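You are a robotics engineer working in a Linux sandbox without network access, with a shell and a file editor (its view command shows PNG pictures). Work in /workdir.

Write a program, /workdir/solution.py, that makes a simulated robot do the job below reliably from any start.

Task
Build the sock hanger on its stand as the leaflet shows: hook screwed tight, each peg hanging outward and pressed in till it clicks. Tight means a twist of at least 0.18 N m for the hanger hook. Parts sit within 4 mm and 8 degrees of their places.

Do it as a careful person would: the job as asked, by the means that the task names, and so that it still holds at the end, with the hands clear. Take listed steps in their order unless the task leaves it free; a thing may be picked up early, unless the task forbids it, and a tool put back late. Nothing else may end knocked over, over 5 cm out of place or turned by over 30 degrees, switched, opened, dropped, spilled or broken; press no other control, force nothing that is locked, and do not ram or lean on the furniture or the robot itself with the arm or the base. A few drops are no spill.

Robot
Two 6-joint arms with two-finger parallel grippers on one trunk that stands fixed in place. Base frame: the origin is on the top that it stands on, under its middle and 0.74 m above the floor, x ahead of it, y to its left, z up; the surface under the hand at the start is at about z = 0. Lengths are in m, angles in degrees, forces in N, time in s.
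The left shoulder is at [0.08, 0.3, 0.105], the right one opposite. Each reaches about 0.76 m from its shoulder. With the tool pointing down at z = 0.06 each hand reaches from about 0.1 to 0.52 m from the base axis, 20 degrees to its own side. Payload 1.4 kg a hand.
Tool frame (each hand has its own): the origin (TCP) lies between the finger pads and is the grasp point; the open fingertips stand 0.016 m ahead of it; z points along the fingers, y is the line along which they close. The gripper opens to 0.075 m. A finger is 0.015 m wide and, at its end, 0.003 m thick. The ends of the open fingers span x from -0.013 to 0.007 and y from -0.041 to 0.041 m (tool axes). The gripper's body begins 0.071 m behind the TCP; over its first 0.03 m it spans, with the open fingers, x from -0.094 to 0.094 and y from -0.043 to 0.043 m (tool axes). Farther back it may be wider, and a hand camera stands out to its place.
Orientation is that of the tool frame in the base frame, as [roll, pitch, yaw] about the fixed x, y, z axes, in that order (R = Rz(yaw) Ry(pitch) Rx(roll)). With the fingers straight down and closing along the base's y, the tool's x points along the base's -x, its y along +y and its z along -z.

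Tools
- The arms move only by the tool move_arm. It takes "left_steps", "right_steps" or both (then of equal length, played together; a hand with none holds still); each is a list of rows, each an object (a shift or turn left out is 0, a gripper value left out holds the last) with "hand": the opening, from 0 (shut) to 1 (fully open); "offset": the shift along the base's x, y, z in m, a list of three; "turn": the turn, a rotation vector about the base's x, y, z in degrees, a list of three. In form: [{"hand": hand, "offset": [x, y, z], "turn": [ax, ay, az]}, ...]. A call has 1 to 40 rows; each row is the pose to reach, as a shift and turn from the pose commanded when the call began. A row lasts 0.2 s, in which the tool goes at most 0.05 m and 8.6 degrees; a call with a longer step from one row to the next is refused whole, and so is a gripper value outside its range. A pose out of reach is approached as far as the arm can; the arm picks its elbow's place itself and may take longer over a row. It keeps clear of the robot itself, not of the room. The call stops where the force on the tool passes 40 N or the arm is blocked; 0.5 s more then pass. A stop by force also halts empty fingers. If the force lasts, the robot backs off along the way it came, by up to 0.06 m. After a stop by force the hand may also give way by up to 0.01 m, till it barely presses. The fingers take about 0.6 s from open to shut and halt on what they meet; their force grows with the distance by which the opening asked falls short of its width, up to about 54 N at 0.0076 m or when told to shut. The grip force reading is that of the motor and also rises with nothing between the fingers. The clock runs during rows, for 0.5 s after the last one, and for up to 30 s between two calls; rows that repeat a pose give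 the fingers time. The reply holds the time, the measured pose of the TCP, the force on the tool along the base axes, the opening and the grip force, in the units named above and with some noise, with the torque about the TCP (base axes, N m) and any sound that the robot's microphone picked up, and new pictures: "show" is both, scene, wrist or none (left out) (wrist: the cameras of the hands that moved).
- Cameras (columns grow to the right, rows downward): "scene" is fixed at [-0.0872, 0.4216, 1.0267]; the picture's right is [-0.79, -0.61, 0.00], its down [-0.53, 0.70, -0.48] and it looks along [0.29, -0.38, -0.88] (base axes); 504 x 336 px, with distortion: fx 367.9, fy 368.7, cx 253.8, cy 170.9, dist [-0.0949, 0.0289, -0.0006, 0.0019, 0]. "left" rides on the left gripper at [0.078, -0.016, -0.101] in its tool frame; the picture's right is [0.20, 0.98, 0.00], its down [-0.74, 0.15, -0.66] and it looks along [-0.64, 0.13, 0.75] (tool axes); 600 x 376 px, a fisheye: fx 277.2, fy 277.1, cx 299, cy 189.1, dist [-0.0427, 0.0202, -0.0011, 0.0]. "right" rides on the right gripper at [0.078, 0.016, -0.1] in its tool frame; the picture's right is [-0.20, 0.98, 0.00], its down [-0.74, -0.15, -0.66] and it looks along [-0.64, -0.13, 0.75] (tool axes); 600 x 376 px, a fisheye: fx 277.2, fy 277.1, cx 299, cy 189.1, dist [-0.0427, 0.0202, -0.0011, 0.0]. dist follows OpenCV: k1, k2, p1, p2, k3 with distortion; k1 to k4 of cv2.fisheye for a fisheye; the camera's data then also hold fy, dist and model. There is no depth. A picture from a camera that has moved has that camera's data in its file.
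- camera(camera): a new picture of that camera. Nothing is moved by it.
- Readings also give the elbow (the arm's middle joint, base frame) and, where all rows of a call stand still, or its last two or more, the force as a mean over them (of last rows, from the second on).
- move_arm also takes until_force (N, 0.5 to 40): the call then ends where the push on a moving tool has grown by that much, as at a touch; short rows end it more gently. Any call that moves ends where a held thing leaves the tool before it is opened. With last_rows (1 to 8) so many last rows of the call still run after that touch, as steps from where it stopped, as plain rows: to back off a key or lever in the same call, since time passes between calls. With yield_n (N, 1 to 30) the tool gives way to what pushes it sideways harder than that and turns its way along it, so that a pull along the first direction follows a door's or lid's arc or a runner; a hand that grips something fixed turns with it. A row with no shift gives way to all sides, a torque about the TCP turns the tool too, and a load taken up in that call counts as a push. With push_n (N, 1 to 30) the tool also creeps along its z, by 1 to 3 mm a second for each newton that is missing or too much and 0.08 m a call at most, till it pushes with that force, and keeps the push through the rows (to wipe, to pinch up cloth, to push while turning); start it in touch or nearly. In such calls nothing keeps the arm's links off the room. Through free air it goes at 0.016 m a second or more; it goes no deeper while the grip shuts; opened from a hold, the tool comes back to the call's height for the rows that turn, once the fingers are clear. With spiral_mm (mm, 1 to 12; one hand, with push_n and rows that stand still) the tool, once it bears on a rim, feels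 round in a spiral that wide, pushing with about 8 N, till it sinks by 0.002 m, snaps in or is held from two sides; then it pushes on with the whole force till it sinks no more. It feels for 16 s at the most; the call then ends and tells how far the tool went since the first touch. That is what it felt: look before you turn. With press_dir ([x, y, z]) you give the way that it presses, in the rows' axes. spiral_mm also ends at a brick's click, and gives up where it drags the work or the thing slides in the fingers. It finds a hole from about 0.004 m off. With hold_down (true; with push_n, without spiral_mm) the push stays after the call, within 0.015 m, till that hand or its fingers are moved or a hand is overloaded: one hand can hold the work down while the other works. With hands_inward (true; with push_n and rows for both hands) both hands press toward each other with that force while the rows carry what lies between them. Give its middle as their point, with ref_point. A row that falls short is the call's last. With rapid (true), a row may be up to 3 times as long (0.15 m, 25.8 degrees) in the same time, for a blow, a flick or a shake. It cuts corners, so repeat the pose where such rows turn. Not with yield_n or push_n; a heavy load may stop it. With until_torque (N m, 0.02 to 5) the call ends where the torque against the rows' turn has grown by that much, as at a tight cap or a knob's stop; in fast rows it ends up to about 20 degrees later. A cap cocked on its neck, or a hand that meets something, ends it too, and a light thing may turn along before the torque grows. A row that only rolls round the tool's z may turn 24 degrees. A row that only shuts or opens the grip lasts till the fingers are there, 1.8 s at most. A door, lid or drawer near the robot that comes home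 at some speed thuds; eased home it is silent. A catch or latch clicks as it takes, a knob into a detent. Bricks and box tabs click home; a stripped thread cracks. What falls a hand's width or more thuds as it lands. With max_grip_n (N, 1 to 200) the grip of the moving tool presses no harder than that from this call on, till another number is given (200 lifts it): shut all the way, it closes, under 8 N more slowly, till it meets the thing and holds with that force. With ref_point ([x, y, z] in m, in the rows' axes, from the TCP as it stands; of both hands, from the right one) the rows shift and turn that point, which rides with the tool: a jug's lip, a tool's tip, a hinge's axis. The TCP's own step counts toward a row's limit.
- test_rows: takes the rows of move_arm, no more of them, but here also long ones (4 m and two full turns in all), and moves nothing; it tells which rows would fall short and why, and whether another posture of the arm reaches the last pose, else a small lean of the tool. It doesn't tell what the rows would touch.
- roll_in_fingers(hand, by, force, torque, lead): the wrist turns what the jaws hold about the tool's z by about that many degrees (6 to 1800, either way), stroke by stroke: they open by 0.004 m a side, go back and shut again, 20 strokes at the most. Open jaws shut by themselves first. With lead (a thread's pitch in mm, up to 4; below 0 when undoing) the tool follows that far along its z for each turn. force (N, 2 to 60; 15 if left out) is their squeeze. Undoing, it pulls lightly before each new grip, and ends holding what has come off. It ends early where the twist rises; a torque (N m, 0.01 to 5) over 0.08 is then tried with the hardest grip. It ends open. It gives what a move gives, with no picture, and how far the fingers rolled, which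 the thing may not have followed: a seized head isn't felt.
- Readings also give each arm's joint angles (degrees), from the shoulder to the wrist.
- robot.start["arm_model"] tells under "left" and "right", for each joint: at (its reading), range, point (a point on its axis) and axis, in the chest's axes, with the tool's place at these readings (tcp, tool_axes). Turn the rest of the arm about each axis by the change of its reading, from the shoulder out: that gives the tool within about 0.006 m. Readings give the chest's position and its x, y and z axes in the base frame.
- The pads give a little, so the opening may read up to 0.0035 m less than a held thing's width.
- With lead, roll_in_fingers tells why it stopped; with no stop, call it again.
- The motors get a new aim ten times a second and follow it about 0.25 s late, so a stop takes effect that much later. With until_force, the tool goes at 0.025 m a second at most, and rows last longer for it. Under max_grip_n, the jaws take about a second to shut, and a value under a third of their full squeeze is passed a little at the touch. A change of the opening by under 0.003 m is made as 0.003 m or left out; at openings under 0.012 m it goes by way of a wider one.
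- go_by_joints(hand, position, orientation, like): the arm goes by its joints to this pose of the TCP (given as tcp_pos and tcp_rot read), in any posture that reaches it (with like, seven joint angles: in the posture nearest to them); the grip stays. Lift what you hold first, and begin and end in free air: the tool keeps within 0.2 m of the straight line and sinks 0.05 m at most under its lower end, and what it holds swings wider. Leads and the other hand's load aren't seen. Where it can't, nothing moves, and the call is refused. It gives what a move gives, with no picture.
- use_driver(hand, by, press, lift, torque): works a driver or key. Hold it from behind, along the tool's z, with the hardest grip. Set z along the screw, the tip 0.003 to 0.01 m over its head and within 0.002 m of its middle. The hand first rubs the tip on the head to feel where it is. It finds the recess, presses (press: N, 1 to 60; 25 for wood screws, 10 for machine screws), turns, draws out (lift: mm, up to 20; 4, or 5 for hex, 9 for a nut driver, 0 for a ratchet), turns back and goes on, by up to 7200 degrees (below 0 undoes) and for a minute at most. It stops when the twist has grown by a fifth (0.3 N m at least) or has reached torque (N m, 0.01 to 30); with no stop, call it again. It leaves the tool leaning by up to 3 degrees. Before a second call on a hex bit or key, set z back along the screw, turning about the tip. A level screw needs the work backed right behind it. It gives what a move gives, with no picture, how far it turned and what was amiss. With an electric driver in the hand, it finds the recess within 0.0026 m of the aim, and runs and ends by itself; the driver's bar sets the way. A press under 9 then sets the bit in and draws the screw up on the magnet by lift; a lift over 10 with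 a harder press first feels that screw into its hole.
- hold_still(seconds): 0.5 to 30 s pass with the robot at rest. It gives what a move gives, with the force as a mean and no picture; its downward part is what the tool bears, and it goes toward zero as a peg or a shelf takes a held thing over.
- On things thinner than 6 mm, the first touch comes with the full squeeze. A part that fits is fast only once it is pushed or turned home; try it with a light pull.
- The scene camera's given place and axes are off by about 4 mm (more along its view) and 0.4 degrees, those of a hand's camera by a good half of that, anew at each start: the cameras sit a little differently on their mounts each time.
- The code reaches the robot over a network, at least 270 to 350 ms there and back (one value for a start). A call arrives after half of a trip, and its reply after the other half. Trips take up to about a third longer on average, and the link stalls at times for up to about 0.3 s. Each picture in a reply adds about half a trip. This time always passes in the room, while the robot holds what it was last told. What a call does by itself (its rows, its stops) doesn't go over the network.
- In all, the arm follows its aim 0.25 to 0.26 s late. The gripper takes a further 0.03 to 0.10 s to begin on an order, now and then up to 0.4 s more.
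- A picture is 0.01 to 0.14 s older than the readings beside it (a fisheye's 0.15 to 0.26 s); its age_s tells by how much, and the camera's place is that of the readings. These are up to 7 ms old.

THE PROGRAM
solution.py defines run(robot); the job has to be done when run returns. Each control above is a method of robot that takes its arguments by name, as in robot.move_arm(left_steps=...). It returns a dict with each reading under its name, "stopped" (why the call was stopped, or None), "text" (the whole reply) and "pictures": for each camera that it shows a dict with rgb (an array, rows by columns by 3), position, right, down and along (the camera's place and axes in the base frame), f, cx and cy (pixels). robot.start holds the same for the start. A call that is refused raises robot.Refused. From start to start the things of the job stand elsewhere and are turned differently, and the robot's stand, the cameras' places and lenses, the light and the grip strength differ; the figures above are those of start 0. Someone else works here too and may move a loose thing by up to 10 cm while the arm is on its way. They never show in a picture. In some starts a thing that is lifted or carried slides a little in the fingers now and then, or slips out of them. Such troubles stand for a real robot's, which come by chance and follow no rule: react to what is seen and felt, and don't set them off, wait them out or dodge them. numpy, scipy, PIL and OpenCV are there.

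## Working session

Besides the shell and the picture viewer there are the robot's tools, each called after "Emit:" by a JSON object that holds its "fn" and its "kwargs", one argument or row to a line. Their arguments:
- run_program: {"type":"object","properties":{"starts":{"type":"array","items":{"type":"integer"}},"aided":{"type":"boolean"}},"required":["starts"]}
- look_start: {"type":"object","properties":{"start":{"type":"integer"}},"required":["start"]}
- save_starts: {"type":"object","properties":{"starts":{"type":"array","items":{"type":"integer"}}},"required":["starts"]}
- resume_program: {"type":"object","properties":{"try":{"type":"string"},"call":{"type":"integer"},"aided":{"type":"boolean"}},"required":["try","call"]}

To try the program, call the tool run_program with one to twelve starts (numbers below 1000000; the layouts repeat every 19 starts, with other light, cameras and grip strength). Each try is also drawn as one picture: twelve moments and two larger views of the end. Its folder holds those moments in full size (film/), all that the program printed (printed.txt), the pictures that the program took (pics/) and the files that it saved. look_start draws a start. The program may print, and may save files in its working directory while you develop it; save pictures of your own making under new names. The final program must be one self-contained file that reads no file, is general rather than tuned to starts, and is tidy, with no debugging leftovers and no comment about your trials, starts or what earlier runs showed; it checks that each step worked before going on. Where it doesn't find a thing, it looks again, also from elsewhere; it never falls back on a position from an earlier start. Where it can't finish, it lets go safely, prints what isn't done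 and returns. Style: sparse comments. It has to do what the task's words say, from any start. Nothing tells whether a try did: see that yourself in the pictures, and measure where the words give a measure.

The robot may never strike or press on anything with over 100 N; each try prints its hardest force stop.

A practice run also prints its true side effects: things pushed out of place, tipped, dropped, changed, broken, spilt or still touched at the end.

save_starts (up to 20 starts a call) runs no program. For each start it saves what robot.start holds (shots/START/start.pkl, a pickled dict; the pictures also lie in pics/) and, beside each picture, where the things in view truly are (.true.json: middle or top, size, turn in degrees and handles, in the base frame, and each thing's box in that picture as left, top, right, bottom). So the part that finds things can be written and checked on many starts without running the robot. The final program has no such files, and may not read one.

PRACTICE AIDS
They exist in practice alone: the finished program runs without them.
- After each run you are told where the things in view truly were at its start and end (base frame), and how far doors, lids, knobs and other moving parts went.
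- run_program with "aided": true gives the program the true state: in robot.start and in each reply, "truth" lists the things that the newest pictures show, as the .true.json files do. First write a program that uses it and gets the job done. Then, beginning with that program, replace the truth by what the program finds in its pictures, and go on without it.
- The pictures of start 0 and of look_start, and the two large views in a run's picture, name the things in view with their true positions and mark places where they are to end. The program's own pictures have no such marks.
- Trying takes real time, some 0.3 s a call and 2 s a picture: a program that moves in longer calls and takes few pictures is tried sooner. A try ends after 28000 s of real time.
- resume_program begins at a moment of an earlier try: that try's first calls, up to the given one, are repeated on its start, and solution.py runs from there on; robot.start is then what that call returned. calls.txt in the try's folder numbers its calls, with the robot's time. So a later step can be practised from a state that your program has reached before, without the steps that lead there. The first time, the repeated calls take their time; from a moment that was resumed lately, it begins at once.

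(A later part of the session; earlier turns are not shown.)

```bash
cd /workdir; cat src/g_hand.py src/i_world.py
```

```text
# ---------------------------------------------------------------- a hand: where it truly is, and moving it

STROKE = 0.075
TRIM = np.array([3, 3, 4, 0.8, 0.8, 0.8]) * UNITS
BASE, JOINT, TOOL, SAG, LASH, LOCAL = (slice(6 * k, 6 * k + 6) for k in range(6))
LOCAL_DOUBT = doubt(0.7, 0.7, 0.7, 0.25, 0.25, 0.25)


class Trouble(Exception):
    """A step went wrong in a way that trying again may mend."""


class Lost(Trouble):
    """A part is not where it was thought to be."""

    def __init__(self, thing, why):
        super().__init__(f"the {thing.kind.name} {why}")
        self.thing = thing


class Hand:
    """The readings are some millimetres and degrees off; a Kalman filter learns that error from the pictures."""

    def __init__(self, robot, name):
        self.robot, self.name = robot, name
        self.chain = Chain(robot.start["arm_model"][name], np.array(robot.start["chest position"]))
        self.error = np.zeros(36)
        self.cov = block_diag(doubt(8, 8, 5, 1.5, 1.5, 1.5), np.eye(6) * (1.5 * DEG) ** 2, doubt(3, 3, 3, 1, 1, 1),
                              np.diag(np.array([0.01, 0.15, 0.2, 0.7, 0.7, 0.7]) * DEG) ** 2,
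                              np.eye(6) * (0.2 * DEG) ** 2, LOCAL_DOUBT)
        self.lash, self.trim, self.read, self.thing, self.snaps = np.zeros(6), np.zeros(6), None, None, 0
        self.note(robot.start)
        self.sent, self.asked, self.drift = self.read.copy(), self.opening, 0.5
        self.mount = inv(self.read) @ View(robot.start["pictures"][name]).T
        self.mount_cov = doubt(2, 2, 3, 0.2, 0.2, 0.2)

    def note(self, reply):
        def get(key):
            return np.array(reply[f"{self.name}_{key}"], float)

        read = pose(get("tcp_pos"), Rotation.from_euler("xyz", get("tcp_rot"), degrees=True).as_matrix())
        q = get("joint angles")[self.chain.use] * DEG
        if self.read is not None:
            self.lash = np.clip(self.lash + (q - self.q) / (0.3 * DEG), -1, 1)
            step = between(self.read, read)
            keep = math.exp(-norm(step[:3]) / 0.15 - norm(step[3:]) / 0.7)
            self.error[LOCAL] *= keep
            self.cov[LOCAL] *= keep
            self.cov[:, LOCAL] *= keep
            self.cov[LOCAL, LOCAL] += (1 - keep ** 2) * LOCAL_DOUBT
        self.read, self.q, self.opening = read, q, float(get("grip_width"))
        self.force, self.torque = get("force"), get("torque")
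        self.snaps += any("heard" in line and ("snap" in line or "click" in line) for line in reply["text"].splitlines())

    def corrected(self, read, q, lash=0.0):
        T, points, axes = self.chain.frames(q)
        weights = np.array([[0, 0.65, 0.65, 0, 0, 0], [0, 0, 0.5, 0.5, 0, 0], [0, 0, 0, 0, 0.7, 0.7]]) * 9.8
        load = np.zeros(6)
        for w, last in zip(weights, (1, 2, 5)):
            arm = w @ points - w.sum() * points[:last + 1]
            load[:last + 1] += axes[:last + 1, 1] * arm[:, 0] - axes[:last + 1, 0] * arm[:, 1]
        e = self.error
        bent = self.chain.tool(q + e[JOINT] + e[SAG] * load + e[LASH] * lash)
        base = nudge(pose(self.chain.base), e[BASE]) @ pose(-self.chain.base)
        return nudge(base @ bent @ inv(T) @ read, e[TOOL] + e[LOCAL]), points, axes, load

    @property
    def T(self):
        return self.corrected(self.read, self.q, self.lash)[0]

    def reach(self, T, rounds=4):
        """The reading and the joint angles at which the tool truly is at T; None, None if too far."""
        read = T
        for _ in range(rounds):
            q = self.chain.solve(read)
            if q is None:
                return None, None
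            read = T @ inv(self.corrected(read, q, self.lash if rounds > 2 else 0.0)[0]) @ read
        return read, self.chain.solve(read)

    def room(self, T):
        rough = self.chain.room(self.chain.solve(T))
        return rough if not -12 * DEG < rough < 24 * DEG else self.chain.room(self.reach(T, 1)[1])

    def eye(self):
        """The camera as a body to fit, with the doubt that the filter has about it."""
        T, points, axes, load = self.corrected(self.read, self.q, self.lash)
        back = block_diag(T[:3, :3].T, T[:3, :3].T)
        J = back @ np.vstack([np.cross(axes, T[:3, 3] - points).T, axes.T])
        base = np.block([[np.eye(3), np.cross(np.eye(3), T[:3, 3] - self.chain.base).T], [np.zeros((3, 3)), np.eye(3)]])
        self.slope = np.hstack([back @ base, J, np.eye(6), J * load, J * self.lash, np.eye(6)])
        cov = self.slope @ self.cov @ self.slope.T + doubt(0.1, 0.1, 0.1, 0.04, 0.04, 0.04)
        return Body([], T @ self.mount, cov, pivot=inv(self.mount))

    def learn(self, eye):
        gain = self.cov @ self.slope.T @ inv(eye.cov)
        self.error = self.error + gain @ eye.off()
        self.cov = self.cov - gain @ (eye.cov - eye.left) @ gain.T

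    def fingers(self, opening):
        return [(shapes[side], shift(0, side * opening / 2, 0)) for shapes in (FINGERS, FINGER_BASES) for side in (1, -1)]

    def shapes(self, T, opening):
        own = self.fingers(opening) + [(WRIST, np.eye(4)), (CAMERA_ROD, np.eye(4)), (CAMERA, self.mount)]
        return [(s, T @ L) for s, L in own]

    def links(self):
        return self.shapes(self.T, self.opening) + [(LINK, F) for F in self.chain.links(self.q)[1:3]]

    def balls(self, T=None):
        q = self.q if T is None else self.reach(T, 1)[1]
        return self.chain.balls(self.q if q is None else q)

    def width(self):
        return max(self.opening, self.thing.grasp.width) if self.thing else self.opening

    def view(self, reply):
        view = View(reply["pictures"][self.name])
        own = self.fingers(self.width()) + [(WRIST, np.eye(4))]
        view.free[view.cover([(s, inv(self.mount) @ L) for s, L in own], 3)] = 0
        return view

    def find_fingers(self, reply):
        """Learns the camera's place on the gripper from the empty fingers in a picture."""
        view = View(reply["pictures"][self.name])
        view.free[280:] = 0
        eye = Body([], self.mount, self.mount_cov)
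        fingers = [Body(self.fingers(self.opening)[:2], np.eye(4), weight=0.3)]
        search(view, eye, fingers, eye, count=150, blur=4)
        if refine(view, eye, fingers, reaches=(3, 2)) > 0.4:
            self.error[TOOL] += between(eye.T @ inv(self.mount), np.eye(4))
            self.mount, self.mount_cov = eye.T, eye.left + doubt(0.2, 0.2, 0.3, 0.01, 0.01, 0.01)

    def rows(self, poses, opening=None):
        rows = []
        for T in poses:
            row = {"offset": (T[:3, 3] - self.sent[:3, 3]).tolist(),
                   "turn": (rotvec(T[:3, :3] @ self.sent[:3, :3].T) / DEG).tolist()}
            rows.append(row if opening is None else dict(row, hand=min(1.0, max(0.0, opening / STROKE))))
        return rows

    def send(self, poses, opening=None, picture=False, **options):
        """Commands poses (as readings). Returns the reply; after a stop the command is taken to be the reading."""
        poses = list(poses) + [poses[-1]] * (2 if picture else 0)
        for k in range(0, len(poses), 40):
            part, last = poses[k:k + 40], k + 40 >= len(poses)
            shown = {"show": "wrist"} if picture and last else {}
            try:
                reply = self.robot.move_arm(**{f"{self.name}_steps": self.rows(part, opening)}, **shown, **options)
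            except self.robot.Refused as refusal:
                raise Trouble(f"a move was refused: {refusal}") from None
            self.note(reply)
            self.asked = self.asked if opening is None else opening
            self.sent = part[-1]
            if "out of reach" in reply["text"] and not reply["stopped"]:
                reply = dict(reply, stopped="it can't go that way")
            if reply["stopped"]:
                self.sent, self.trim, self.drift = self.read.copy(), np.zeros(6), 1.0
                break
        if self.thing and self.asked == 0 and self.opening < 0.4 * self.thing.grasp.width:
            raise Lost(self.let_go(), "slipped out of the fingers")
        return reply

    def take(self, thing, grasp, T):
        thing.T, thing.taken, thing.hand, thing.grasp, thing.slot, self.thing = T, T, self, grasp, None, thing

    def let_go(self):
        thing = self.thing
        thing.T, thing.hand, self.thing = self.T @ thing.T, None, None
        return thing

    def steps(self, goal, step=0.03, turn=7 * DEG, start=None):
        start = self.sent if start is None else start
        d = between(start, goal)
        n = int(max(norm(d[:3]) / step, norm(d[3:]) / turn)) + 1
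        return [blend(start, goal, (k + 1) / n) for k in range(n)]

    def command(self, T):
        """What to command for a true pose, allowing for how the arm has lately fallen short."""
        read, q = self.reach(T)
        if self.chain.room(q) < -0.5 * DEG:
            raise Trouble("a place is out of reach")
        return pose(read[:3, 3] + self.trim[:3], rot(self.trim[3:]) @ read[:3, :3])

    def go(self, T, step=0.02, touching=False, **options):
        """Straight to a true pose."""
        self.trim *= math.exp(-norm(self.miss(T)) / 0.05)
        reply = self.send(self.steps(self.command(T), step), **options)
        if not touching and not reply["stopped"]:
            short = np.r_[-self.miss(T), rotvec(T[:3, :3] @ self.T[:3, :3].T)]
            self.trim = np.clip(self.trim + 0.7 * short, -TRIM, TRIM)
        return reply

    def wiggle(self, T, radius, point, twist=0.0, turns=3, **options):
        """Circles round a pose, first wider and then closer again, turning to and fro about a point of the tool."""
        poses, centre, start = [], pose(apply(T, point)), self.command(T) @ inv(T)
        for s in np.arange(1, 6 * turns + 1) / (6 * turns):
            size, a = math.sin(math.pi * s ** 1.5) ** 0.7 if s < 1 else 0.0, 2 * math.pi * turns * s
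            move = flat(size * radius * math.cos(a), size * radius * math.sin(a), 0, size * twist * math.sin(1.5 * a))
            poses.append(start @ centre @ move @ inv(centre) @ T)
        return self.send(self.steps(poses[0]) + poses[1:], **options)

    def sweep(self, T, centre, angle, **options):
        """From a pose round an upright axis."""
        n = int(abs(angle) / (8.3 * DEG)) + 1
        poses = [self.sent]
        for k in range(1, n + 1):
            poses += self.steps(self.command(swung(T, centre, angle * k / n)), turn=8.5 * DEG, start=poses[-1])
        return self.send(poses, **options)

    def bear(self, T, force):
        """From a touch at T, pushes down harder step by step till something snaps in, gives way, or takes the force."""
        depth, snaps = 0.008, self.snaps
        while depth < 0.11 and self.room(raised(T, -depth)) > 0:
            stopped = self.go(raised(T, -depth), 0.004, True)["stopped"]
            if stopped or self.snaps > snaps or self.force[2] > force or norm(self.miss(T) / (5, 5, 8)) > MM:
                break
            depth += min(0.012, 4.5 * depth / max(self.force[2], 1.0))

    def miss(self, T, point=(0, 0, 0)):
        return apply(self.T, point) - apply(T, point)

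    def settle(self, T, within, point=(0, 0, 0), tries=5):
        """Goes on correcting till a point that rides with the tool is within so many millimetres."""
        for _ in range(tries):
            if norm(self.miss(T, point) / within) < MM and norm(between(self.T, T)[3:]) < 0.9 * DEG:
                return
            self.go(T)
        if norm(self.miss(T, point)) > 0.007 or norm(between(self.T, T)[3:]) > 5 * DEG:
            raise Trouble(f"the {self.name} hand does not get to its place")

    def grip(self, opening, **options):
        return self.send([self.sent] * 2, opening, **options)


# ---------------------------------------------------------------- what stands where

ON_TABLE = doubt(8, 8, 0.15, 0.1, 0.1, 10)
ASKEW = doubt(4, 4, 4, 7, 7, 7)


def on_table(spots):
    return (spots[:, 0] > 0.0) & (spots[:, 0] < 0.75) & (np.abs(spots[:, 1]) < 0.8)


class Thing:
    """A part or a fixture. While it is held, T is its pose in the tool's frame; racked is its pose in the rack's;
    others are further poses that it may be in."""

    def __init__(self, shape, T, kind=None, cov=None):
        self.shape, self.T, self.kind, self.cov = shape, T, kind, cov
        self.racked = self.taken = self.grasp = self.hand = self.slot = None
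        self.fast = self.borne = self.askew = False
        self.sure, self.tried, self.others = 0.0, [], []

    @property
    def built(self):
        return self.slot is not None

    def middle(self):
        return apply(self.T, self.shape.middle)

    def hold(self):
        """Its grasp as it really is."""
        grasp = copy.copy(self.grasp)
        grasp.T = inv(self.T)
        return grasp

    def body(self, cov):
        """For fitting; the doubt is along upright axes through its middle."""
        return Body(self.shape, self.T, cov, pivot=inv(self.T) @ flat(*self.middle(), yaw_of(self.T)))


class World:
    def __init__(self, hands):
        self.hands, self.things, self.lost = hands, [], []
        self.stand = self.leaflet = self.rack = None
        self.sides = np.array([-0.42, 0.42])

    def of(self, kind, built=None):
        return [t for t in self.things if t.kind is kind and built in (None, t.built)]

    def fixtures(self):
        return [t for t in (self.stand, self.leaflet, self.rack) if t]

    def standing(self, but=()):
        return [t for t in self.fixtures() + self.things if t.hand is None and t not in but]

    def blockers(self, but=()):
        return [Body(t.shape, t.T) for t in self.standing(but)]

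    def mask_robot(self, view, camera, hands):
        view.free[view.cover([(s, inv(camera) @ T) for h in hands for s, T in h.links()], 1)] = 0

    def find_sides(self, view):
        """How far the table is seen to go to the right and to the left; a wall may stand there."""
        x, y = np.mgrid[0.0:0.7:0.01, -1.0:1.0:0.005]
        uv = view.project(apply(inv(view.T), np.stack([x, y, 0 * x], -1)))
        r, g, b = np.log(view.sample(view.soft, uv) + 6).transpose(2, 0, 1)
        free = view.is_free(uv)
        middle = free & (np.abs(y) < 0.3) & (x < 0.45)
        wood = free & (np.abs(r - b - np.median((r - b)[middle])) < 0.15) & (np.abs(r - g - np.median((r - g)[middle])) < 0.07)
        table = y[0][wood.sum(0) >= np.maximum(5, 0.35 * free.sum(0))]
        if len(table):
            self.sides = np.array([min(self.sides[0], table.min()), max(self.sides[1], table.max())])

    def scan(self, view, eye, shape, places, yaws, cov, tries=4):
        """The best fit of something that stands on the table at one of many places."""
        use = np.flatnonzero(shape.N1[:, 2] + shape.N2[:, 2] > (0.3 if shape is STAND else -2))
        use = use[::1 + len(use) // 90]
        M, found = inv(eye.T) @ batch_poses(np.c_[places, np.zeros((len(places), 4))]), []
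        for yaw in yaws:
            R = rot(UP * yaw)
            gain = nearness(view, M, shape.P[use] @ R.T, shape.along[use] @ R.T, None, 2.0)
            for _ in range(tries):
                k = np.argmax(gain)
                found.append((gain[k], flat(*places[k], 0, yaw)))
                gain[norm(places - places[k], axis=1) < 0.02] = 0
        bodies = [Body(shape, T, cov) for _, T in sorted(found, key=lambda f: -f[0])[:2 * tries]]
        body = max(bodies, key=lambda b: search(view, eye, [b], b, self.blockers(), count=60, rounds=5, blur=3))
        body.prior = body.T.copy()
        refine(view, eye, [body], self.blockers())
        return body

    def find_fixtures(self, view, eye):
        def grid(x0, x1, y0, y1, step):
            return np.mgrid[x0:x1:step, y0:y1:step].reshape(2, -1).T

        if not self.stand:
            body = self.scan(view, eye, STAND, grid(0.2, 0.62, -0.45, 0.5, 0.007), np.array([0, 30, -30]) * DEG,
                             doubt(6, 6, 0.1, 0.01, 0.01, 12))
            if body.score < 0.55:
                return
            self.stand = Thing(STAND, flat(*body.T[:2, 3], 0, wrap(yaw_of(body.T), 90 * DEG)))
        x, y = self.stand.T[:2, 3]
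        if not self.leaflet:
            body = self.scan(view, eye, LEAFLET, grid(x + 0.08, x + 0.3, y - 0.25, y + 0.25, 0.005),
                             np.arange(-15, 16, 2) * DEG, doubt(4, 4, 0.1, 0.01, 0.01, 1.5))
            if body.score < 0.4:
                return
            self.leaflet = Thing(LEAFLET, flat(*body.T[:2, 3], 0, yaw_of(body.T)), cov=doubt(3, 3, 0.1, 0.1, 0.1, 0.7))
        if not self.rack:
            self.find_rack(view, eye)

    def unexplained(self, view, eye, colour, but=()):
        """The pixels of a colour that nothing known accounts for."""
        known = [(t.shape, t.T) for t in self.standing(but) if t.shape.colour == colour or t is self.leaflet]
        known += [(t.shape, t.hand.T @ t.T) for t in self.things if t.hand]
        return (view.colour(colour) > 0.5) & (view.free > 0) & ~view.cover([(s, inv(eye.T) @ T) for s, T in known], 2)

    def find_rack(self, view, eye):
        v, u = np.nonzero(self.unexplained(view, eye, "yellow"))
        spots = view.on_level(eye.T, np.c_[u, v], 0.055)[:, :2] if len(u) else np.zeros((0, 2))
        spots = spots[on_table(spots)]
        if len(spots) < 60:
            return
        shapes = [(RACK, np.eye(4)), (HOOK, HOOK_ON_RACK)] + [(PEG, L) for L in PEGS_IN_RACK]
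        middle, cov = shift(0.05, 0.075, 0), doubt(20, 30, 0.1, 0.01, 0.01, 7)
        bodies = [Body(shapes, flat(*np.median(spots, 0), 0, yaw) @ inv(middle), cov, pivot=middle)
                  for yaw in np.arange(0, 360, 15) * DEG]
        bodies = sorted(bodies, key=lambda b: -search(view, eye, [b], b, count=80, rounds=3, blur=3))[:4]
        for body in bodies:
            body.prior = body.T.copy()
            search(view, eye, [body], body, cov=doubt(6, 25, 0.1, 0.01, 0.01, 3), blur=3)
        body = max(bodies, key=lambda b: refine(view, eye, [b]))
        if body.score > 0.35:
            self.rack = Thing(RACK, flat(*body.T[:2, 3], 0, yaw_of(body.T)), cov=doubt(4, 4, 0.1, 0.1, 0.1, 1))
            for shape, L in shapes[1:]:
                self.things.append(Thing(shape, self.rack.T @ L, PEGS if shape is PEG else HOOKS))
                self.things[-1].racked, self.things[-1].sure = L, 0.8

    def judge(self, view, eye, body, blob, blockers):
        """How well a fitted body explains a patch of colour and the edges in it, and how much of it shows."""
        whole = view.cover(body.placed(eye))
        own = whole & (view.free > 0) & (blob | ~view.cover([p for b in blockers for p in b.placed(eye)], 2))
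        drawn = np.ones(blob.shape, np.uint8)
        for part in edge_points(view, eye, [body], blockers)[0]:
            u, v = np.rint(part[2]).astype(int).T
            drawn[v, u] = 0
        near = cv2.distanceTransform(drawn, cv2.DIST_L2, 3)
        edges = view.edge_pixels() & (cv2.dilate(blob.astype(np.uint8), np.ones((3, 3))) > 0) & (view.free > 0)
        explained = np.mean(near[edges] < 3) if edges.any() else 0.0
        match = (body.score * explained * (own & blob).sum() / max(1, (own | blob).sum())) ** (1 / 3)
        return match, (own & blob).sum() / max(1, whole.sum())

    def identify(self, view, eye, blob, kinds, but=()):
        """The part that fits a patch of colour best, resting on the table or lying askew near where one was lost."""
        v, u = np.nonzero(blob)
        blockers, best, solid = self.blockers(but), (0.0, None), Obstacles((t.shape, t.T) for t in self.fixtures())
        for kind in kinds:
            trials = []
            for rest in kind.rests:
                middle = apply(rest, kind.shape.middle)
                spots = view.on_level(eye.T, np.c_[u, v], middle[2])[:, :2]
                centre = spots.mean(0)
                pixel = norm(np.r_[centre, 0] - eye.T[:3, 3]) / view.f[0]
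                if not on_table(centre[None])[0] or not 0.3 < norm(spots - centre, axis=1).max() / kind.shape.radius < 2.2:
                    continue
                for yaw in np.arange(0, kind.period + 1e-6 if rest is kind.rests[0] else 7, 15 * DEG)[:24]:
                    thing = Thing(kind.shape, flat(*centre, 0, yaw) @ shift(-middle[0], -middle[1], 0) @ rest, kind)
                    body = thing.body(ON_TABLE)
                    trials.append((search(view, eye, [body], body, count=40, rounds=3, blur=max(2.0, 0.004 / pixel)), thing, body))
            trials = sorted(trials, key=lambda t: -t[0])[:5]
            for old in self.lost if view.fisheye else ():
                if old.kind is kind and view.cover([(kind.shape, inv(eye.T) @ old.T)], 8)[blob].any():
                    for _ in range(4):
                        thing = Thing(kind.shape, old.T, kind)
                        body, thing.askew = thing.body(ASKEW), True
                        trials.append((search(view, eye, [body], body, blockers, blur=8), thing, body))
            for _, thing, body in trials:
                body.prior = body.T.copy()
                search(view, eye, [body], body, blockers, 0.15 * body.cov, count=60, rounds=5, blur=3)
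                refine(view, eye, [body], blockers, reaches=(3, 2))
                match, shown = self.judge(view, eye, body, blob, blockers)
                if thing.askew:
                    match -= 0.03 + max(0.0, -0.003 - lowest([(kind.shape, body.T)])) / 0.01
                elif view.fisheye and solid.gap([(kind.shape, body.T)], 0.001, -0.003) < -0.003:
                    match -= 0.2
                if match > best[0]:
                    thing.T, thing.sure = body.T, match * min(1.0, shown + 0.15)
                    thing.others = [swung(thing.T, thing.middle(), math.pi)] if kind is ARMS else []
                    best = match, thing
        return best[1] if best[0] > 0.6 else None

    def discover(self, view, eye):
        """Adds the parts that show in a picture and are missing or only guessed at so far."""
        still = Body([], eye.T)
        for colour in ("blue", "teal", "yellow"):
            kinds = [k for k in KINDS if k.shape.colour == colour and sum(t.sure > 0.7 for t in self.of(k)) < k.count]
            guessed = [t for t in self.things if t.kind in kinds and t.sure <= 0.7]
            n, labels, stats, _ = cv2.connectedComponentsWithStats(self.unexplained(view, still, colour, guessed).astype(np.uint8))
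            for k in sorted(range(1, n), key=lambda k: -stats[k, 4])[:12]:
                thing = self.identify(view, still, labels == k, kinds, guessed) if stats[k, 4] >= 25 else None
                if thing:
                    self.add(thing)

    def add(self, thing):
        same = [t for t in self.things if t.shape.colour == thing.shape.colour and t.hand is None
                and (Obstacles([(t.shape, t.T)]).gap([(thing.shape, thing.T)]) < 0 or norm(t.middle() - thing.middle()) < 0.02)]
        if all(t.sure < thing.sure and not t.built for t in same):
            self.things = [t for t in self.things if t not in same] + [thing]
            if len(self.of(thing.kind)) > thing.kind.count:
                self.things.remove(min(self.of(thing.kind, False), key=lambda t: t.sure))

    def lose(self, thing):
        self.things.remove(thing)
        self.lost = self.lost[-3:] + [thing]

    def missing(self):
        return [kind for kind in KINDS if len(self.of(kind)) < kind.count]

    def complete(self):
        return all(sum(t.sure > 0.7 for t in self.of(k)) == k.count for k in KINDS)
```

```bash
cd /workdir; cat src/j_plan.py src/k_skills.py
```

```text
# ---------------------------------------------------------------- planning

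def obstacles(world, hand, but=(), other=True):
    placed = [(t.shape, t.T) for t in world.standing(but)] + [(MAST, np.eye(4))]
    for h in world.hands:
        placed.append((POST, pose((*h.chain.base[:2], 0))))
        if other and h is not hand:
            placed += h.links()
    return Obstacles(placed, world.sides + [0.01, -0.01])


def strain(hand, T, opening, around, rise, caution=1.0):
    """The cost of working at T and of rising straight from it; None if the arm can't or the hand would touch."""
    room = hand.room(T)
    if room < 4 * DEG * caution:
        return None
    room = min(room, hand.room(raised(T, rise)))
    if room < 2 * DEG * caution or lowest(hand.shapes(T, opening)[2:]) < 0.005 + 0.003 * caution:
        return None
    gap = 0.012
    for dz in (0, rise / 2, rise):
        shapes = hand.shapes(raised(T, dz), opening)
        gap = min(around.gap(shapes[2:], gap + 0.003, 0.005) - 0.003, around.gap(shapes[:2], gap - 0.005, -0.002) + 0.005)
        if gap < 0.004 + 0.0016 * caution:
            return None
    return 1.5 * max(0, 1 - room / (12 * DEG)) + 2 * (1 - gap / 0.012)


def lifted(hand, q, dz):
    """Joint angles that hold the tool higher, leaning it outward as far as that takes."""
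    T, _, axes = hand.chain.frames(q)
    for lean in range(0, 61, 10):
        up = hand.chain.solve(pose(T[:3, 3] + dz * UP, rot(-axes[1] * lean * DEG) @ T[:3, :3]))
        if hand.chain.room(up) > 2 * DEG:
            return up
    return None


def route(hand, goal, around, opening, balls, margin, wary):
    """Joint angles to pass through from where the hand is to the goal, keeping clear of everything; or None."""
    def where(q):
        return hand.corrected(hand.chain.tool(q), q)[0]

    def clearance(T, need):
        shapes = hand.shapes(T, opening) + ([(hand.thing.shape, T @ hand.thing.T)] if hand.thing else [])
        return min(lowest(shapes), around.gap(shapes, need + 0.001, need - 0.001))

    def size(d):
        return norm(d * [0.4, 0.4, 0.35, 0.2, 0.2, 0.12], axis=-1)

    def passable(q):
        own = hand.chain.balls(q)
        if apart(own, balls) < berth or apart(own[:7], own[16:]) < fold or around.off_walls(own[8:17, 1]) < 0.04:
            return False
        T = where(q)
        need = min([margin] + [gap - 0.002 + 500 * margin ** 2 * norm(T[:3, 3] - E[:3, 3]) for E, gap in ends])
        return clearance(T, need) >= need

    def free(a, b):
        n = int(size(b - a) / 0.015) + 2
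        return all(passable(a + (b - a) * k / n) for k in sorted(range(1, n), key=lambda k: -(k & -k)))

    nodes = [np.clip(hand.q, hand.chain.lo, hand.chain.hi), goal]
    ends, own = [], [hand.chain.balls(q) for q in nodes]
    berth = min([margin + wary + 0.01] + [apart(b, balls) - 0.003 for b in own])
    fold = min([margin + wary] + [apart(b[:7], b[16:]) - 0.002 for b in own])
    for T in map(where, nodes):
        shapes = hand.shapes(T, opening) + ([(hand.thing.shape, T @ hand.thing.T)] if hand.thing else [])
        ends.append((T, min(lowest(shapes), around.gap(shapes, margin, -1))))
    checked = {}
    for batch in range(5):
        if batch == 0:
            more = [lifted(hand, nodes[0] + s * (goal - nodes[0]), dz) for s in (0, 0.5, 1) for dz in (0.03, 0.07, 0.12, 0.18)]
        else:
            more = [lifted(hand, nodes[0] + RANDOM.choice([0, 1, RANDOM.random()]) * (goal - nodes[0])
                           + RANDOM.standard_normal(6) * RANDOM.uniform(3, 15) * DEG, RANDOM.uniform(0, 0.16)) for _ in range(20)]
        nodes += [q for q in more if q is not None and passable(q)]
        Q = np.array(nodes)
        cost = size(Q[:, None] - Q[None]) + 0.01
        for (i, j), ok in checked.items():
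            cost[i, j] = cost[j, i] = cost[i, j] * ok
        for _ in range(60):
            length, before = dijkstra(cost, indices=0, return_predecessors=True)
            if np.isinf(length[1]):
                break
            path = [1]
            while path[-1]:
                path.append(before[path[-1]])
            for i, j in (sorted(pair) for pair in zip(path, path[1:])):
                if (i, j) not in checked:
                    checked[i, j] = free(nodes[i], nodes[j])
                if not checked[i, j]:
                    cost[i, j] = cost[j, i] = 0
                    break
            else:
                return [nodes[i] for i in path[::-1]]
    return None


# ---------------------------------------------------------------- looking, travelling, picking up

JOSTLED = doubt(0.3, 0.3, 0.05, 0.05, 0.05, 0.5)
SLID = doubt(5, 0.1, 5, 0.1, 10, 0.1)
PLAY = doubt(1, 1, 0.2, 0.2, 0.2, 1.2)
SEATED = doubt(1, 1, 1.5, 1.5, 1.5, 1.5)
WIDE_OPEN = 0.055
FITS = 0.44


class Skills:
    def __init__(self, robot):
        self.robot = robot
        self.hands = [Hand(robot, name) for name in HANDS]
        self.world, self.busy, self.seen, self.wary = World(self.hands), None, None, 0.0

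    def other(self, hand):
        return self.hands[hand is self.hands[0]]

    def look(self, hand, reply=None, focus=None, spread=ON_TABLE):
        """Fits what is known to a picture of a hand's camera. Returns the bodies by thing."""
        world = self.world
        if reply is None or hand.name not in reply["pictures"]:
            reply = self.robot.camera(camera=hand.name)
        view, eye = hand.view(reply), hand.eye()
        world.mask_robot(view, eye.T, [self.other(hand)])

        def shows(thing):
            X = apply(inv(eye.T), thing.middle())
            return norm(X) < 0.3 + 2 * thing.shape.radius and X[2] > 0.4 * norm(X) - thing.shape.radius

        def known():
            bodies = {t: t.body(t.cov + JOSTLED if t.built else t.cov) for t in shown
                      if (t.built or t.kind is None) and t is not focus}
            racked = [t for t in shown if t.racked is not None and t is not focus and world.rack in bodies]
            for t in racked:
                bodies[world.rack].shapes.append((t.shape, t.racked))
            if hand.thing:
                bodies[hand.thing] = self.held_body(hand, hand.thing.taken)
            return bodies, [Body(t.shape, t.T) for t in shown if t not in bodies and t is not focus and t not in racked]

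        shown = [t for t in world.standing() if shows(t)]
        bodies, blockers = known()
        anchors = [b for t, b in bodies.items() if t is not world.leaflet]
        unsure = math.sqrt(np.trace(eye.cov[:3, :3]) + 0.12 ** 2 * np.trace(eye.cov[3:, 3:]))
        if unsure > 0.002:
            tries = []
            for _ in range(3 if unsure > 0.006 else 1):
                eye.T = eye.prior.copy()
                tries.append((search(view, eye, anchors, eye, blockers, blur=min(8.0, 2 + 700 * unsure)), eye.T))
            value, eye.T = max(tries, key=lambda t: t[0])
            if value < 0.45:
                eye.T = eye.prior.copy()
        if world.of(HOOKS, True) and world.stand in bodies:
            self.follow_hanger(view, eye, bodies)
            bodies, blockers = known()
        rest = list(bodies.values()) + blockers
        if focus:
            bodies[focus] = self.find(view, eye, focus, rest, spread, min(unsure, 0.01))
        if hand.thing:
            bodies[hand.thing] = self.follow_held(view, Body([], eye.T), hand, [b for b in rest if not b.held])
        refine(view, eye, list(bodies.values()), blockers)
        if any(b.score > FITS and b.seen > 30 for b in bodies.values() if not b.held):
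            hand.learn(eye)
        for t, b in bodies.items():
            if b.score > FITS and b.seen > 25 and b.cov is not None:
                t.T = hand.mount @ b.T if b.held else b.T
                if t.built or t.kind is None:
                    t.cov = b.left + doubt(0.1, 0.1, 0.02, 0.02, 0.02, 0.05)
        for t in world.things:
            if t.racked is not None and t is not focus:
                t.T = world.rack.T @ t.racked
        self.seen = view, eye
        return bodies

    def held_body(self, hand, T):
        return Body(hand.thing.shape, inv(hand.mount) @ T, hand.thing.kind.held, True, inv(T))

    def follow_held(self, view, eye, hand, others):
        """The held part as it was taken, unless the picture fits clearly better with it slid between the fingers."""
        body, slid = self.held_body(hand, hand.thing.taken), self.held_body(hand, hand.thing.T)
        search(view, eye, [body], body, others, count=100, rounds=5, blur=4)
        refine(view, eye, [body], others, reaches=(3, 2))
        search(view, eye, [slid], slid, others, SLID, blur=10)
        slid = self.held_body(hand, hand.mount @ slid.T)
        refine(view, eye, [slid], others, reaches=(3, 2))
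        if slid.score > max(FITS, body.score + 0.04 + 4 / (slid.seen + 1)) and slid.seen > 0.6 * body.seen:
            hand.thing.taken = hand.mount @ slid.T
            return slid
        return body

    def follow_hanger(self, view, eye, bodies):
        """The hanger has some play in the stand; moves all its parts by what a picture shows of that."""
        stand, parts = self.world.stand, [t for t in self.world.things if t.built and t.hand is None]
        firm = [t for t in parts if t.kind in (ARMS, COVERS)]
        whole = Body([(t.shape, t.T) for t in firm], np.eye(4), PLAY, pivot=raised(stand.T, 0.09))
        others = [b for t, b in bodies.items() if t not in firm and t is not stand]
        if search(view, eye, [whole], whole, others + [bodies[stand]], count=100, rounds=5, blur=4) > 0.4:
            refine(view, eye, [whole, bodies[stand]], others, reaches=(3, 2))
        if whole.score > 0.5 and whole.seen > 80:
            for t in parts:
                t.T = whole.T @ t.T

    def find(self, view, eye, thing, blockers, spread, unsure):
        """Searches round the poses that a thing may be in."""
        best = None
        for T in [thing.T] + thing.others:
            body = Thing(thing.shape, T).body(spread)
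            cov = spread + doubt(*[400 * unsure] * 3, *[100 * unsure] * 3)
            value = search(view, eye, [body], body, blockers, cov, blur=8 if spread[0, 0] > 1e-5 else 4)
            if best is None or value > best[0]:
                best = value, body
        body = best[1]
        d = body.off() * (1 if spread is ASKEW else np.array([1, 1, 0, 0, 0, 1]))
        body.prior = nudge(body.prior @ body.pivot, d) @ inv(body.pivot)
        return body

    def travel(self, hand, T, opening=None, picture=False, but=()):
        """To a true pose, round everything that is known."""
        read, q = hand.reach(T)
        if hand.chain.room(q) < 0:
            raise Trouble("a place is out of reach")
        span = hand.width() if opening is None else max(opening, hand.opening)
        for margin, wary in ((0.022, self.wary), (0.016, self.wary / 2), (0.011, 0.0)):
            path = route(hand, q, obstacles(self.world, hand, but), span, self.other(hand).balls(), margin, wary)
            if path:
                break
        else:
            raise Trouble("no free way for the arm")
        poses, fix = [], inv(hand.chain.tool(hand.q)) @ hand.read
        for a, b in zip(path, path[1:]):
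            track = [hand.chain.tool(a + (b - a) * s) @ fix for s in np.linspace(0, 1, 9)]
            d = np.array([between(A, B) for A, B in zip(track, track[1:])])
            n = int(8 * max(norm(d[:, :3], axis=1).max() / 0.04, norm(d[:, 3:], axis=1).max() / (7.5 * DEG))) + 1
            shares = np.r_[0.4, np.arange(1, n + 1) + 0.2, n + 0.8] / (n + 1)
            poses += [hand.chain.tool(a + (b - a) * s) @ fix for s in list(shares) + [1]]
        hand.trim[:] = 0
        poses[-1] = read
        rows = []
        for P in poses:
            rows += hand.steps(P, 0.048, 8.4 * DEG, rows[-1] if rows else None)
        reply = hand.send(rows, opening, picture)
        self.wary = min(0.04, self.wary + 0.015) if reply["stopped"] else 0.8 * self.wary
        if reply["stopped"]:
            raise Trouble(f"the {hand.name} arm was stopped: {reply['stopped']}")
        hand.sent, hand.drift = blend(hand.sent, hand.read, hand.drift), max(0.1, hand.drift / (1 + hand.drift))
        return reply

    def park(self, hand, azimuth=65):
        """Folds an arm up, high and pointing to its own side as far as the wall allows."""
        walls = Obstacles([], self.world.sides)
        for way in np.arange(azimuth, -40, -5) * DEG * np.sign(hand.chain.base[1]):
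            T = pose(hand.chain.base * [1, 1, 0] + rot(UP * way) @ (0.2, 0, 0.3), aim(way, 47 * DEG))
            if walls.gap(hand.shapes(T, STROKE), 0.05) > 0.045:
                break
        if norm(hand.miss(T)) > 0.03:
            self.travel(hand, T)

    def glance(self):
        reply = self.robot.camera(camera="scene")
        view = View(reply["pictures"]["scene"])
        eye = Body([], view.T)
        self.world.mask_robot(view, view.T, self.hands)
        self.world.find_sides(view)
        self.world.find_fixtures(view, eye)
        if self.world.leaflet:
            self.world.discover(view, eye)

    def survey(self):
        for azimuth in (None, 75, 20, -15):
            if azimuth is not None:
                for hand in self.hands:
                    self.park(hand, azimuth)
            self.glance()
            if self.world.complete():
                return

    def vantage(self, hand, spot, turn=0.0, heights=(0.15, 0.19, 0.23)):
        """A pose from which a hand's camera looks down on a spot of the table, or None."""
        way, around = math.atan2(*(spot[:2] - hand.chain.base[:2])[::-1]), obstacles(self.world, hand)
        for back, tilt in ((0.03, 10), (0.03, 22), (0.07, 22), (0.12, 30), (0.2, 40), (-0.03, 5)):
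            for height in heights:
                T = pose(np.r_[spot[:2], height] - rot(UP * way) @ (back, 0, 0), aim(way + turn, tilt * DEG))
                if hand.room(T) > 5 * DEG and around.gap(hand.shapes(T, STROKE), 0.035) > 0.03:
                    return T
        return None

    def get_bearings(self, hand):
        """Pictures of a fixture from a few sides, from which the filter learns the arm's error."""
        spots = [self.world.stand.middle(), self.world.rack.middle()]
        spot = spots[int(norm((spots[0] - hand.chain.base)[:2]) > 0.55)]
        for turn, height in ((0, 0.2), (45, 0.17), (-45, 0.17)):
            T = self.vantage(hand, spot, turn * DEG, [height])
            if T is not None:
                reply = self.travel(hand, T, STROKE if turn == 0 else WIDE_OPEN, picture=True)
                hand.find_fingers(reply)
                self.scan(hand, reply)

    def inspect(self, spot, turn=0.0):
        """Looks for missing parts round a spot, with the nearer hand."""
        for hand in sorted(self.hands, key=lambda h: norm(h.chain.base[:2] - spot[:2]) - 0.1 * (h is self.busy)):
            T = self.vantage(hand, spot, turn * DEG)
            if T is not None:
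                self.use(hand)
                return self.scan(hand, self.travel(hand, T, STROKE, picture=True))

    def scan(self, hand, reply=None):
        self.look(hand, reply)
        self.world.discover(*self.seen)

    def hunt(self, centre):
        """Looks for missing parts: where one last was, from farther off, and then all over the table."""
        ring = [centre[:2] + offset for offset in circle(0.11, 4, phase=45 * DEG)]
        table = [np.array([x, y]) for x in (0.2, 0.42) for y in np.arange(self.world.sides[0] + 0.15, self.world.sides[1], 0.2)]
        table.sort(key=lambda spot: norm(spot - centre[:2]))
        looks = [(self.scan, self.busy), (self.inspect, centre), (self.glance,), (self.inspect, centre, 50),
                 (self.inspect, centre, -50), (self.survey,)] + [(self.inspect, spot) for spot in ring + table]
        for look, *args in looks:
            if self.world.missing():
                with contextlib.suppress(Trouble):
                    look(*args)

    def use(self, hand):
        self.busy = hand
        self.park(self.other(hand))

    def pick(self, hand, thing, grasp):
        hover = thing.kind.hover
        for _ in range(3):
            reply = self.travel(hand, self.above(hand, thing.T @ grasp.T, hover), max(WIDE_OPEN, grasp.open), picture=True)
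            before = thing.T
            self.locate(hand, thing, reply, ASKEW if thing.askew else ON_TABLE)
            if strain(hand, thing.T @ grasp.T, grasp.open, obstacles(self.world, hand, [thing]), thing.kind.lift, 0.2) is None:
                raise Trouble(f"the {thing.kind.name} lies otherwise than it seemed")
            moved = between(before @ grasp.T, thing.T @ grasp.T)
            if norm(moved[:3]) < 0.02 and norm(moved[3:]) < 15 * DEG:
                break
        hand.go(self.above(hand, thing.T @ grasp.T, 0.7 * hover), opening=grasp.open)
        reply = hand.go(raised(thing.T @ grasp.T, 0.006), step=0.008, picture=True)
        self.locate(hand, thing, reply, SEATED if thing.askew else doubt(2, 2, 0.15, 0.1, 0.1, 2))
        hand.settle(thing.T @ grasp.T, (1.2, 1.2, 1.2), tries=4)
        offset = between(grasp.T, inv(thing.T) @ hand.T) * [1, 0, 1, 0, 1, 0]
        hand.grip(0.0)
        if abs(hand.opening - grasp.width + 0.001) > 0.003:
            hand.grip(grasp.open)
            hand.go(self.above(hand, hand.T, hover))
            raise Lost(thing, "was missed by the fingers")
        hand.take(thing, grasp, inv(nudge(grasp.T, offset)))
        return hand.go(self.above(hand, hand.T, thing.kind.lift), step=0.008)

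    def above(self, hand, T, height):
        """As far above a pose as asked, or as the arm gets."""
        for share in (1, 0.85, 0.7, 0.55, 0.4):
            if hand.room(raised(T, share * height)) > 1.5 * DEG:
                break
        return raised(T, share * height)

    def locate(self, hand, thing, reply, spread):
        body = self.look(hand, reply, thing, spread)[thing]
        if body.seen <= 25:
            raise Trouble(f"the {thing.kind.name} is out of sight")
        if body.score <= FITS:
            raise Lost(thing, "is not where it was")
        thing.sure, thing.cov, thing.racked, thing.others = 1.0, body.left, None, []
```

```bash
cd /workdir; cat src/l_choose.py src/m_job.py
```

```text
# ---------------------------------------------------------------- choosing what goes where, and with which hand

DETOUR = 8.0


class Planner:
    """Costs of picking and placing one kind of part, in the world as it stands. Goals are (pose, cost) pairs."""

    def __init__(self, world, kind, caution=1.0):
        self.world, self.kind, self.caution, self.known = world, kind, caution, {}
        self.ways = [(hand, grasp) for grasp in kind.grasps for hand in world.hands]

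    def cost(self, hand, grasp, T, rise, *but):
        if (hand, but) not in self.known:
            self.known[hand, but] = obstacles(self.world, hand, but, False)
        key = hand, grasp, but, T.tobytes()
            c = strain(hand, T @ grasp.T, grasp.open, self.known[hand, but], rise, self.caution)
            self.known[key] = math.inf if c is None else c + 0.2 * abs(hand.chain.solve(T @ grasp.T)[5])

    def in_the_way(self, T):
        """The loose things that a part would touch as it is lowered to T."""
        if T.tobytes() not in self.known:
            path = [(self.kind.shape, raised(T, dz)) for dz in (0, 0.01, 0.02)]
            self.known[T.tobytes()] = {t for t in self.world.things if not t.built and t.hand is None
                                       and Obstacles([(t.shape, t.T)]).gap(path, 0.006) < 0.005 * self.caution}
        return self.known[T.tobytes()]

    def picking(self, hand, grasp, thing):
        again = sum(h is hand and g.name[:2] == grasp.name[:2] for h, g in thing.tried)
        return self.cost(hand, grasp, thing.T, self.kind.lift, thing) + again

    def placing(self, hand, grasp, goals, thing, *gone):
        best, but = (math.inf, None), gone + (thing,) * int(thing.hand is None and thing.T[2, 3] > 0.065)
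        for k, (T, extra) in enumerate(() if grasp.rough else goals):
            if extra < best[0] and self.in_the_way(T) <= {thing}:
                best = min(best, (extra + self.cost(hand, grasp, T, self.kind.entry + 0.006, *but), k), key=lambda b: b[0])
        return best

    def direct(self, thing, goals, *gone):
        best = math.inf, None, None
        for hand, grasp in self.ways:
            if grasp.cost >= best[0]:
                break
            c = math.inf if grasp.rough else grasp.cost + self.picking(hand, grasp, thing)
            if c < best[0]:
                c += self.placing(hand, grasp, goals, thing, *gone)[0]
                best = min(best, (c, hand, grasp), key=lambda b: b[0])
        return best

    def best_ways(self, cost, count):
        found = []
        for hand, grasp in self.ways:
            if len(found) >= count and grasp.cost > sorted(f[0] for f in found)[count - 1]:
                break
            found.append((grasp.cost + cost(hand, grasp), hand, grasp))
        return sorted((f for f in found if f[0] < math.inf), key=lambda f: f[0])[:count]

    def spots(self, thing, rests):
        """Free places on the table, the nearest to the way from the part to the stand first."""
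        kind, start = self.kind, (thing.hand.T @ thing.T if thing.hand else thing.T)[:2, 3]
        places = np.mgrid[0.12:0.5:0.035, -0.5:0.55:0.035].reshape(2, -1).T
        length = norm(places - start, axis=1) + norm(places - self.world.stand.T[:2, 3], axis=1)
        around = obstacles(self.world, None, [thing], False)
        for place in places[np.argsort(length)]:
            if around.gap([(ROOM, shift(*place, 0))], 0.01) > 0.001:
                for rest in rests:
                    centred = shift(*(apply(rest, kind.shape.middle) * [-1, -1, 0])) @ rest
                    for yaw in np.arange(0, max(kind.period, 0.1) if rest is kind.rests[0] else 6.2, 20 * DEG):
                        T = flat(*place, 0, yaw) @ centred
                        if around.gap([(kind.shape, T)], 0.026) > 0.025:
                            yield T

    def relay(self, thing, firsts, goals):
        """Where to set a part down so that a second grasp can take it to a goal."""
        seconds = self.best_ways(lambda hand, grasp: self.placing(hand, grasp, goals, thing)[0], 16)
        best, found = (math.inf, None, None, None), 0

        def cheapest(ways, T):
            out = math.inf, None, None
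            for c, hand, grasp in ways:
                if c < out[0]:
                    out = min(out, (c + self.cost(hand, grasp, T, self.kind.lift, thing), hand, grasp), key=lambda b: b[0])
            return out

        for rest in self.kind.rests:
            def usable(ways):
                return [w for w in ways if (rest @ w[2].T)[2, 2] < -0.3 and abs((rest @ w[2].T)[2, 1]) < 0.45]

            ones, twos = usable(firsts), usable(seconds)
            for T in self.spots(thing, [rest]) if ones and twos else ():
                second = cheapest(twos, T)[0]
                if second < best[0]:
                    first, hand, grasp = cheapest(ones, T)
                    found += first < math.inf
                    best = min(best, (first + second, hand, grasp, T), key=lambda b: b[0])
                found += 0.02 * (found > 0)
                if found > 20:
                    break
            if found:
                break
        return best

    def shuffle(self, thing, slot, slots):
        """Which loosely seated peg to move on into an empty slot, so that a peg from afar can follow it into its own."""
        seated = {t.slot: t for t in self.world.of(self.kind, True) if not t.fast}
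        moves, todo = {k: (self.direct(thing, slots[k], t)[0], None) for k, t in seated.items()}, set(seated) | {slot}
        moves[slot] = math.inf, None
        while True:
            here = min(todo, key=lambda k: moves[k][0])
            if here == slot or moves[here][0] == math.inf:
                return moves[slot][1]
            todo.remove(here)
            for k in todo:
                cost, hand, grasp = self.direct(seated[here], slots[k], *[seated[k]] if k in seated else [])
                moves[k] = min(moves[k], (moves[here][0] + cost + 3, (seated[here], hand, grasp)), key=lambda m: m[0])

    def next_move(self, slots, empty, busy):
        """The part, hand, grasp and slot to go on with, and where to set the part down on the way, if need be."""
        things = self.world.of(self.kind, False)
        if not things:
            raise Trouble(f"a {self.kind.name} can't be found")
        plans = [[self.direct(t, slots[slot]) for slot in empty] for t in things]
        costs = np.minimum(DETOUR, [[p[0] for p in row] for row in plans])

        def urgency(pair):
            near = norm((things[pair[0]].middle() - self.world.stand.middle())[:2])
            return 100 * (costs[pair] >= DETOUR) + 0.3 * costs[pair] + 10 * min(near, 0.25) + (plans[pair[0]][pair[1]][1] is not busy)

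        pairs = [(things[i], empty[j], *plans[i][j][1:]) for i, j in sorted(zip(*linear_sum_assignment(costs)), key=urgency)]
        for thing, slot, hand, grasp in pairs:
            move = (thing, hand, grasp) if hand else self.shuffle(thing, slot, slots) if self.kind is PEGS else None
            if move:
                return *move, slot, None
        for thing, slot, _, _ in pairs:
            firsts = self.best_ways(lambda hand, grasp: self.picking(hand, grasp, thing), 16)
            _, hand, grasp, spot = self.relay(thing, firsts, slots[slot])
            if hand:
                return thing, hand, grasp, slot, spot
        raise Trouble(f"no way to get the next {self.kind.name} to its place")


# ---------------------------------------------------------------- putting parts in their places

class Builder(Skills):
    def __init__(self, robot):
        super().__init__(robot)
        self.twist = 0.0

    @property
    def filled(self):
        return {(t.kind, t.slot): t for t in self.world.things if t.built}

    def place(self, kind, slot):
        """Where a part belongs, going by the parts under it as they were last seen."""
        if kind is HUBS:
            return self.world.stand.T @ shift(0, 0, 0.070)
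        hub = self.filled[HUBS, 0].T
        hub = flat(*hub[:3, 3], yaw_of(hub))
        if kind is ARMS:
            return hub @ flat(0, 0, 0.020, slot * 45 * DEG) @ shift(0.030, 0, 0)
        if kind is PEGS:
            arm = self.filled[ARMS, slot].T
            return flat(*apply(arm, (0.0905, 0, 0.0145)), yaw_of(arm))
        return hub @ shift(0, 0, 0.032 if kind is COVERS else 0.050)

    def variants(self, kind):
        """The ways in which a part may be offered to its place, with their costs."""
        if kind is PEGS:
            return [(np.eye(4), 0.0), (pose((-0.0004, 0, 0), rot((0, -5 * DEG, 0))), 2.0)]
        count, phase = {HUBS: (4, self.twist), COVERS: (12, 0), HOOKS: (24, 0)}.get(kind, (1, 0))
        return [(flat(0, 0, 0, phase + k * 2 * math.pi / count), 0.0) for k in range(count)]

    def goals(self, kind, slot):
        return [(self.place(kind, slot) @ V, extra) for V, extra in self.variants(kind)]

    def empty(self, kind):
        return [slot for slot in range(kind.count) if (kind, slot) not in self.filled]

    def bearing(self, hand):
        x, y = (self.world.stand.T[:3, 3] - hand.chain.base)[:2]
        return math.atan2(y, x)

    def proud(self, hand, place):
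        tip = hand.thing.kind.tip
        return (apply(hand.T @ hand.thing.T, tip) - apply(place, tip))[2]

    def seat(self, hand, place):
        """Lowers the held part into its place, or lifts it out again; place() tells where that now is."""
        thing = hand.thing
        kind = thing.kind

        def tool(dz):
            return raised(place() @ inv(thing.T), dz)

        def height(reply):
            self.look(hand, reply)
            return self.proud(hand, place())

        away = between(hand.T, tool(kind.entry))
        if norm(away[:3]) > 0.015 or norm(away[3:]) > 8 * DEG:
            height(self.travel(hand, self.above(hand, tool(kind.entry), 0.012), picture=True))
        height(hand.go(tool(kind.entry + 0.005), picture=True))
        tip = apply(thing.T, kind.tip)
        hand.settle(tool(kind.entry + 0.004), (0.7, 0.7, 3), tip)
        level, reach = kind.entry, 0.0055
        for _ in range(8):
            dz, drift = max(level - reach, kind.proud - 0.002), np.zeros(3)
            now = height(hand.go(tool(dz), 0.003, True, picture=True))
            for radius, turns in ((0.0025, 3), (0.0045, 6)):
                if now > max(level - 0.002, kind.proud + 0.0015):
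                    now = height(hand.wiggle(pose(-drift) @ tool(dz), radius, tip, 1.5 * DEG, turns, picture=True))
                    drift = np.clip(0.7 * hand.miss(tool(dz), tip), -0.002, 0.002) * (1, 1, 0)
            if now < kind.proud + 0.0015:
                return True
            if now > level - 0.002:
                break
            level, reach = now, 0.009
        hand.go(self.above(hand, tool(kind.entry), 0.009), 0.005)
        return False

    def fit(self, hand, slot):
        """Brings the held part home. The hub's square foot can't be seen, so it is tried both ways round."""
        thing = hand.thing
        kind = thing.kind
        for _ in range(6 if kind in (HUBS, PEGS) else 4):
            grasp, goals = thing.hold(), self.goals(kind, slot)
            if kind is HOOKS:
                goals = [(T, abs(wrap(heading_of(T @ grasp.T) - self.bearing(hand) - 45 * DEG)) / (15 * DEG)) for T, _ in goals]
            choice = Planner(self.world, kind, 0.2).placing(hand, grasp, goals, thing)[1]
            if choice is None:
                break
            variant = self.variants(kind)[choice][0]
            if self.seat(hand, lambda: self.place(kind, slot) @ variant):
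                return
            self.twist = 45 * DEG - self.twist
        raise Trouble(f"the {kind.name} does not go in")

    def start_thread(self, hand):
        """Gives the hook its first part turn, as far round as the hand gets."""
        T, centre, angle = raised(hand.T, -0.0015), self.place(HOOKS, 0)[:3, 3], 0.0
        while angle > -100 * DEG and hand.room(raised(swung(T, centre, angle - 10 * DEG), 0.012)) > 3 * DEG:
            angle -= 10 * DEG
        hand.sweep(T, centre, angle)

    def release(self, hand, others=(), spread=SEATED):
        """Lets go, rises and looks how the part has come to rest."""
        grasp = hand.thing.grasp
        hand.send([hand.read])
        thing = hand.let_go()
        hand.grip(grasp.open)
        reply = hand.go(self.above(hand, hand.T, 0.03), 0.01, picture=True)
        thing.askew, thing.others = True, list(others)
        self.locate(hand, thing, reply, spread)
        return thing

    def set_down(self, hand, spot):
        """A standing peg is leant a little toward its block, so that it can't rock over that way as it settles."""
        thing = hand.thing
        if thing.kind is PEGS and tilt_of(spot) < DEG:
            spot = spot @ shift(0.014, 0, -0.052) @ pose(R=rot((0, -1.5 * DEG, 0))) @ shift(-0.014, 0, 0.052)
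        self.look(hand, self.travel(hand, self.above(hand, spot @ inv(thing.T), 0.018), picture=True))
        T = spot @ inv(thing.T)
        hand.go(raised(T, 0.007))
        hand.settle(raised(T, 0.006), (3, 3, 2), tries=2)
        hand.go(raised(T, -0.004), 0.003, True)
        self.release(hand, (), doubt(2, 2, 1.5, 1.5, 1.5, 2))
        thing.T, thing.askew = thing.kind.rested(thing.T), False

    def put_aside(self, hand):
        thing, planner = hand.thing, Planner(self.world, hand.thing.kind, 0.5)
        hand.go(self.above(hand, hand.T, 0.02))
        grasp = thing.hold()
        for spot in planner.spots(thing, thing.kind.rests):
            if planner.cost(hand, grasp, spot, 0.03) < 2.5:
                return self.set_down(hand, spot)
        raise Trouble(f"no room to set the {thing.kind.name} down")

    def is_home(self, thing, slot):
        kind = thing.kind
        D = inv(self.place(kind, slot)) @ thing.T
        turned = kind in (ARMS, PEGS) and abs(yaw_of(D)) > 8 * DEG
        return norm(D[:2, 3]) < 0.003 and abs(D[2, 3]) < kind.proud + 0.003 and tilt_of(D) < 8 * DEG and not turned

    def adopt(self, kind):
        """Counts as built the parts that are seen to sit in their places. Tells whether there were any."""
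        found = [(slot, t) for slot in self.empty(kind) for t in self.world.of(kind, False) if self.is_home(t, slot)]
        for slot, thing in found:
            thing.slot, thing.cov, thing.tried = slot, SEATED if thing.cov is None else thing.cov, []
        return bool(found)

    def step(self, kind):
        """Moves one part of a kind to its place, or to where it can be taken better."""
        if self.adopt(kind):
            return
        slots = [self.goals(kind, slot) for slot in range(kind.count)]
        thing, hand, grasp, slot, spot = Planner(self.world, kind).next_move(slots, self.empty(kind), self.busy)
        thing.tried.append((hand, grasp))
        self.use(hand)
        self.pick(hand, thing, grasp)
        if spot is not None:
            return self.set_down(hand, spot)
        snaps = hand.snaps
        self.fit(hand, slot)
        thing.fast = kind is PEGS and hand.snaps > snaps
        if kind is HOOKS:
            self.start_thread(hand)
        self.release(hand, [raised(self.place(kind, slot), 0.7 * kind.proud)] if kind in (ARMS, PEGS) else [])
        if not self.adopt(kind):
            raise Trouble(f"the {kind.name} does not sit right")
```

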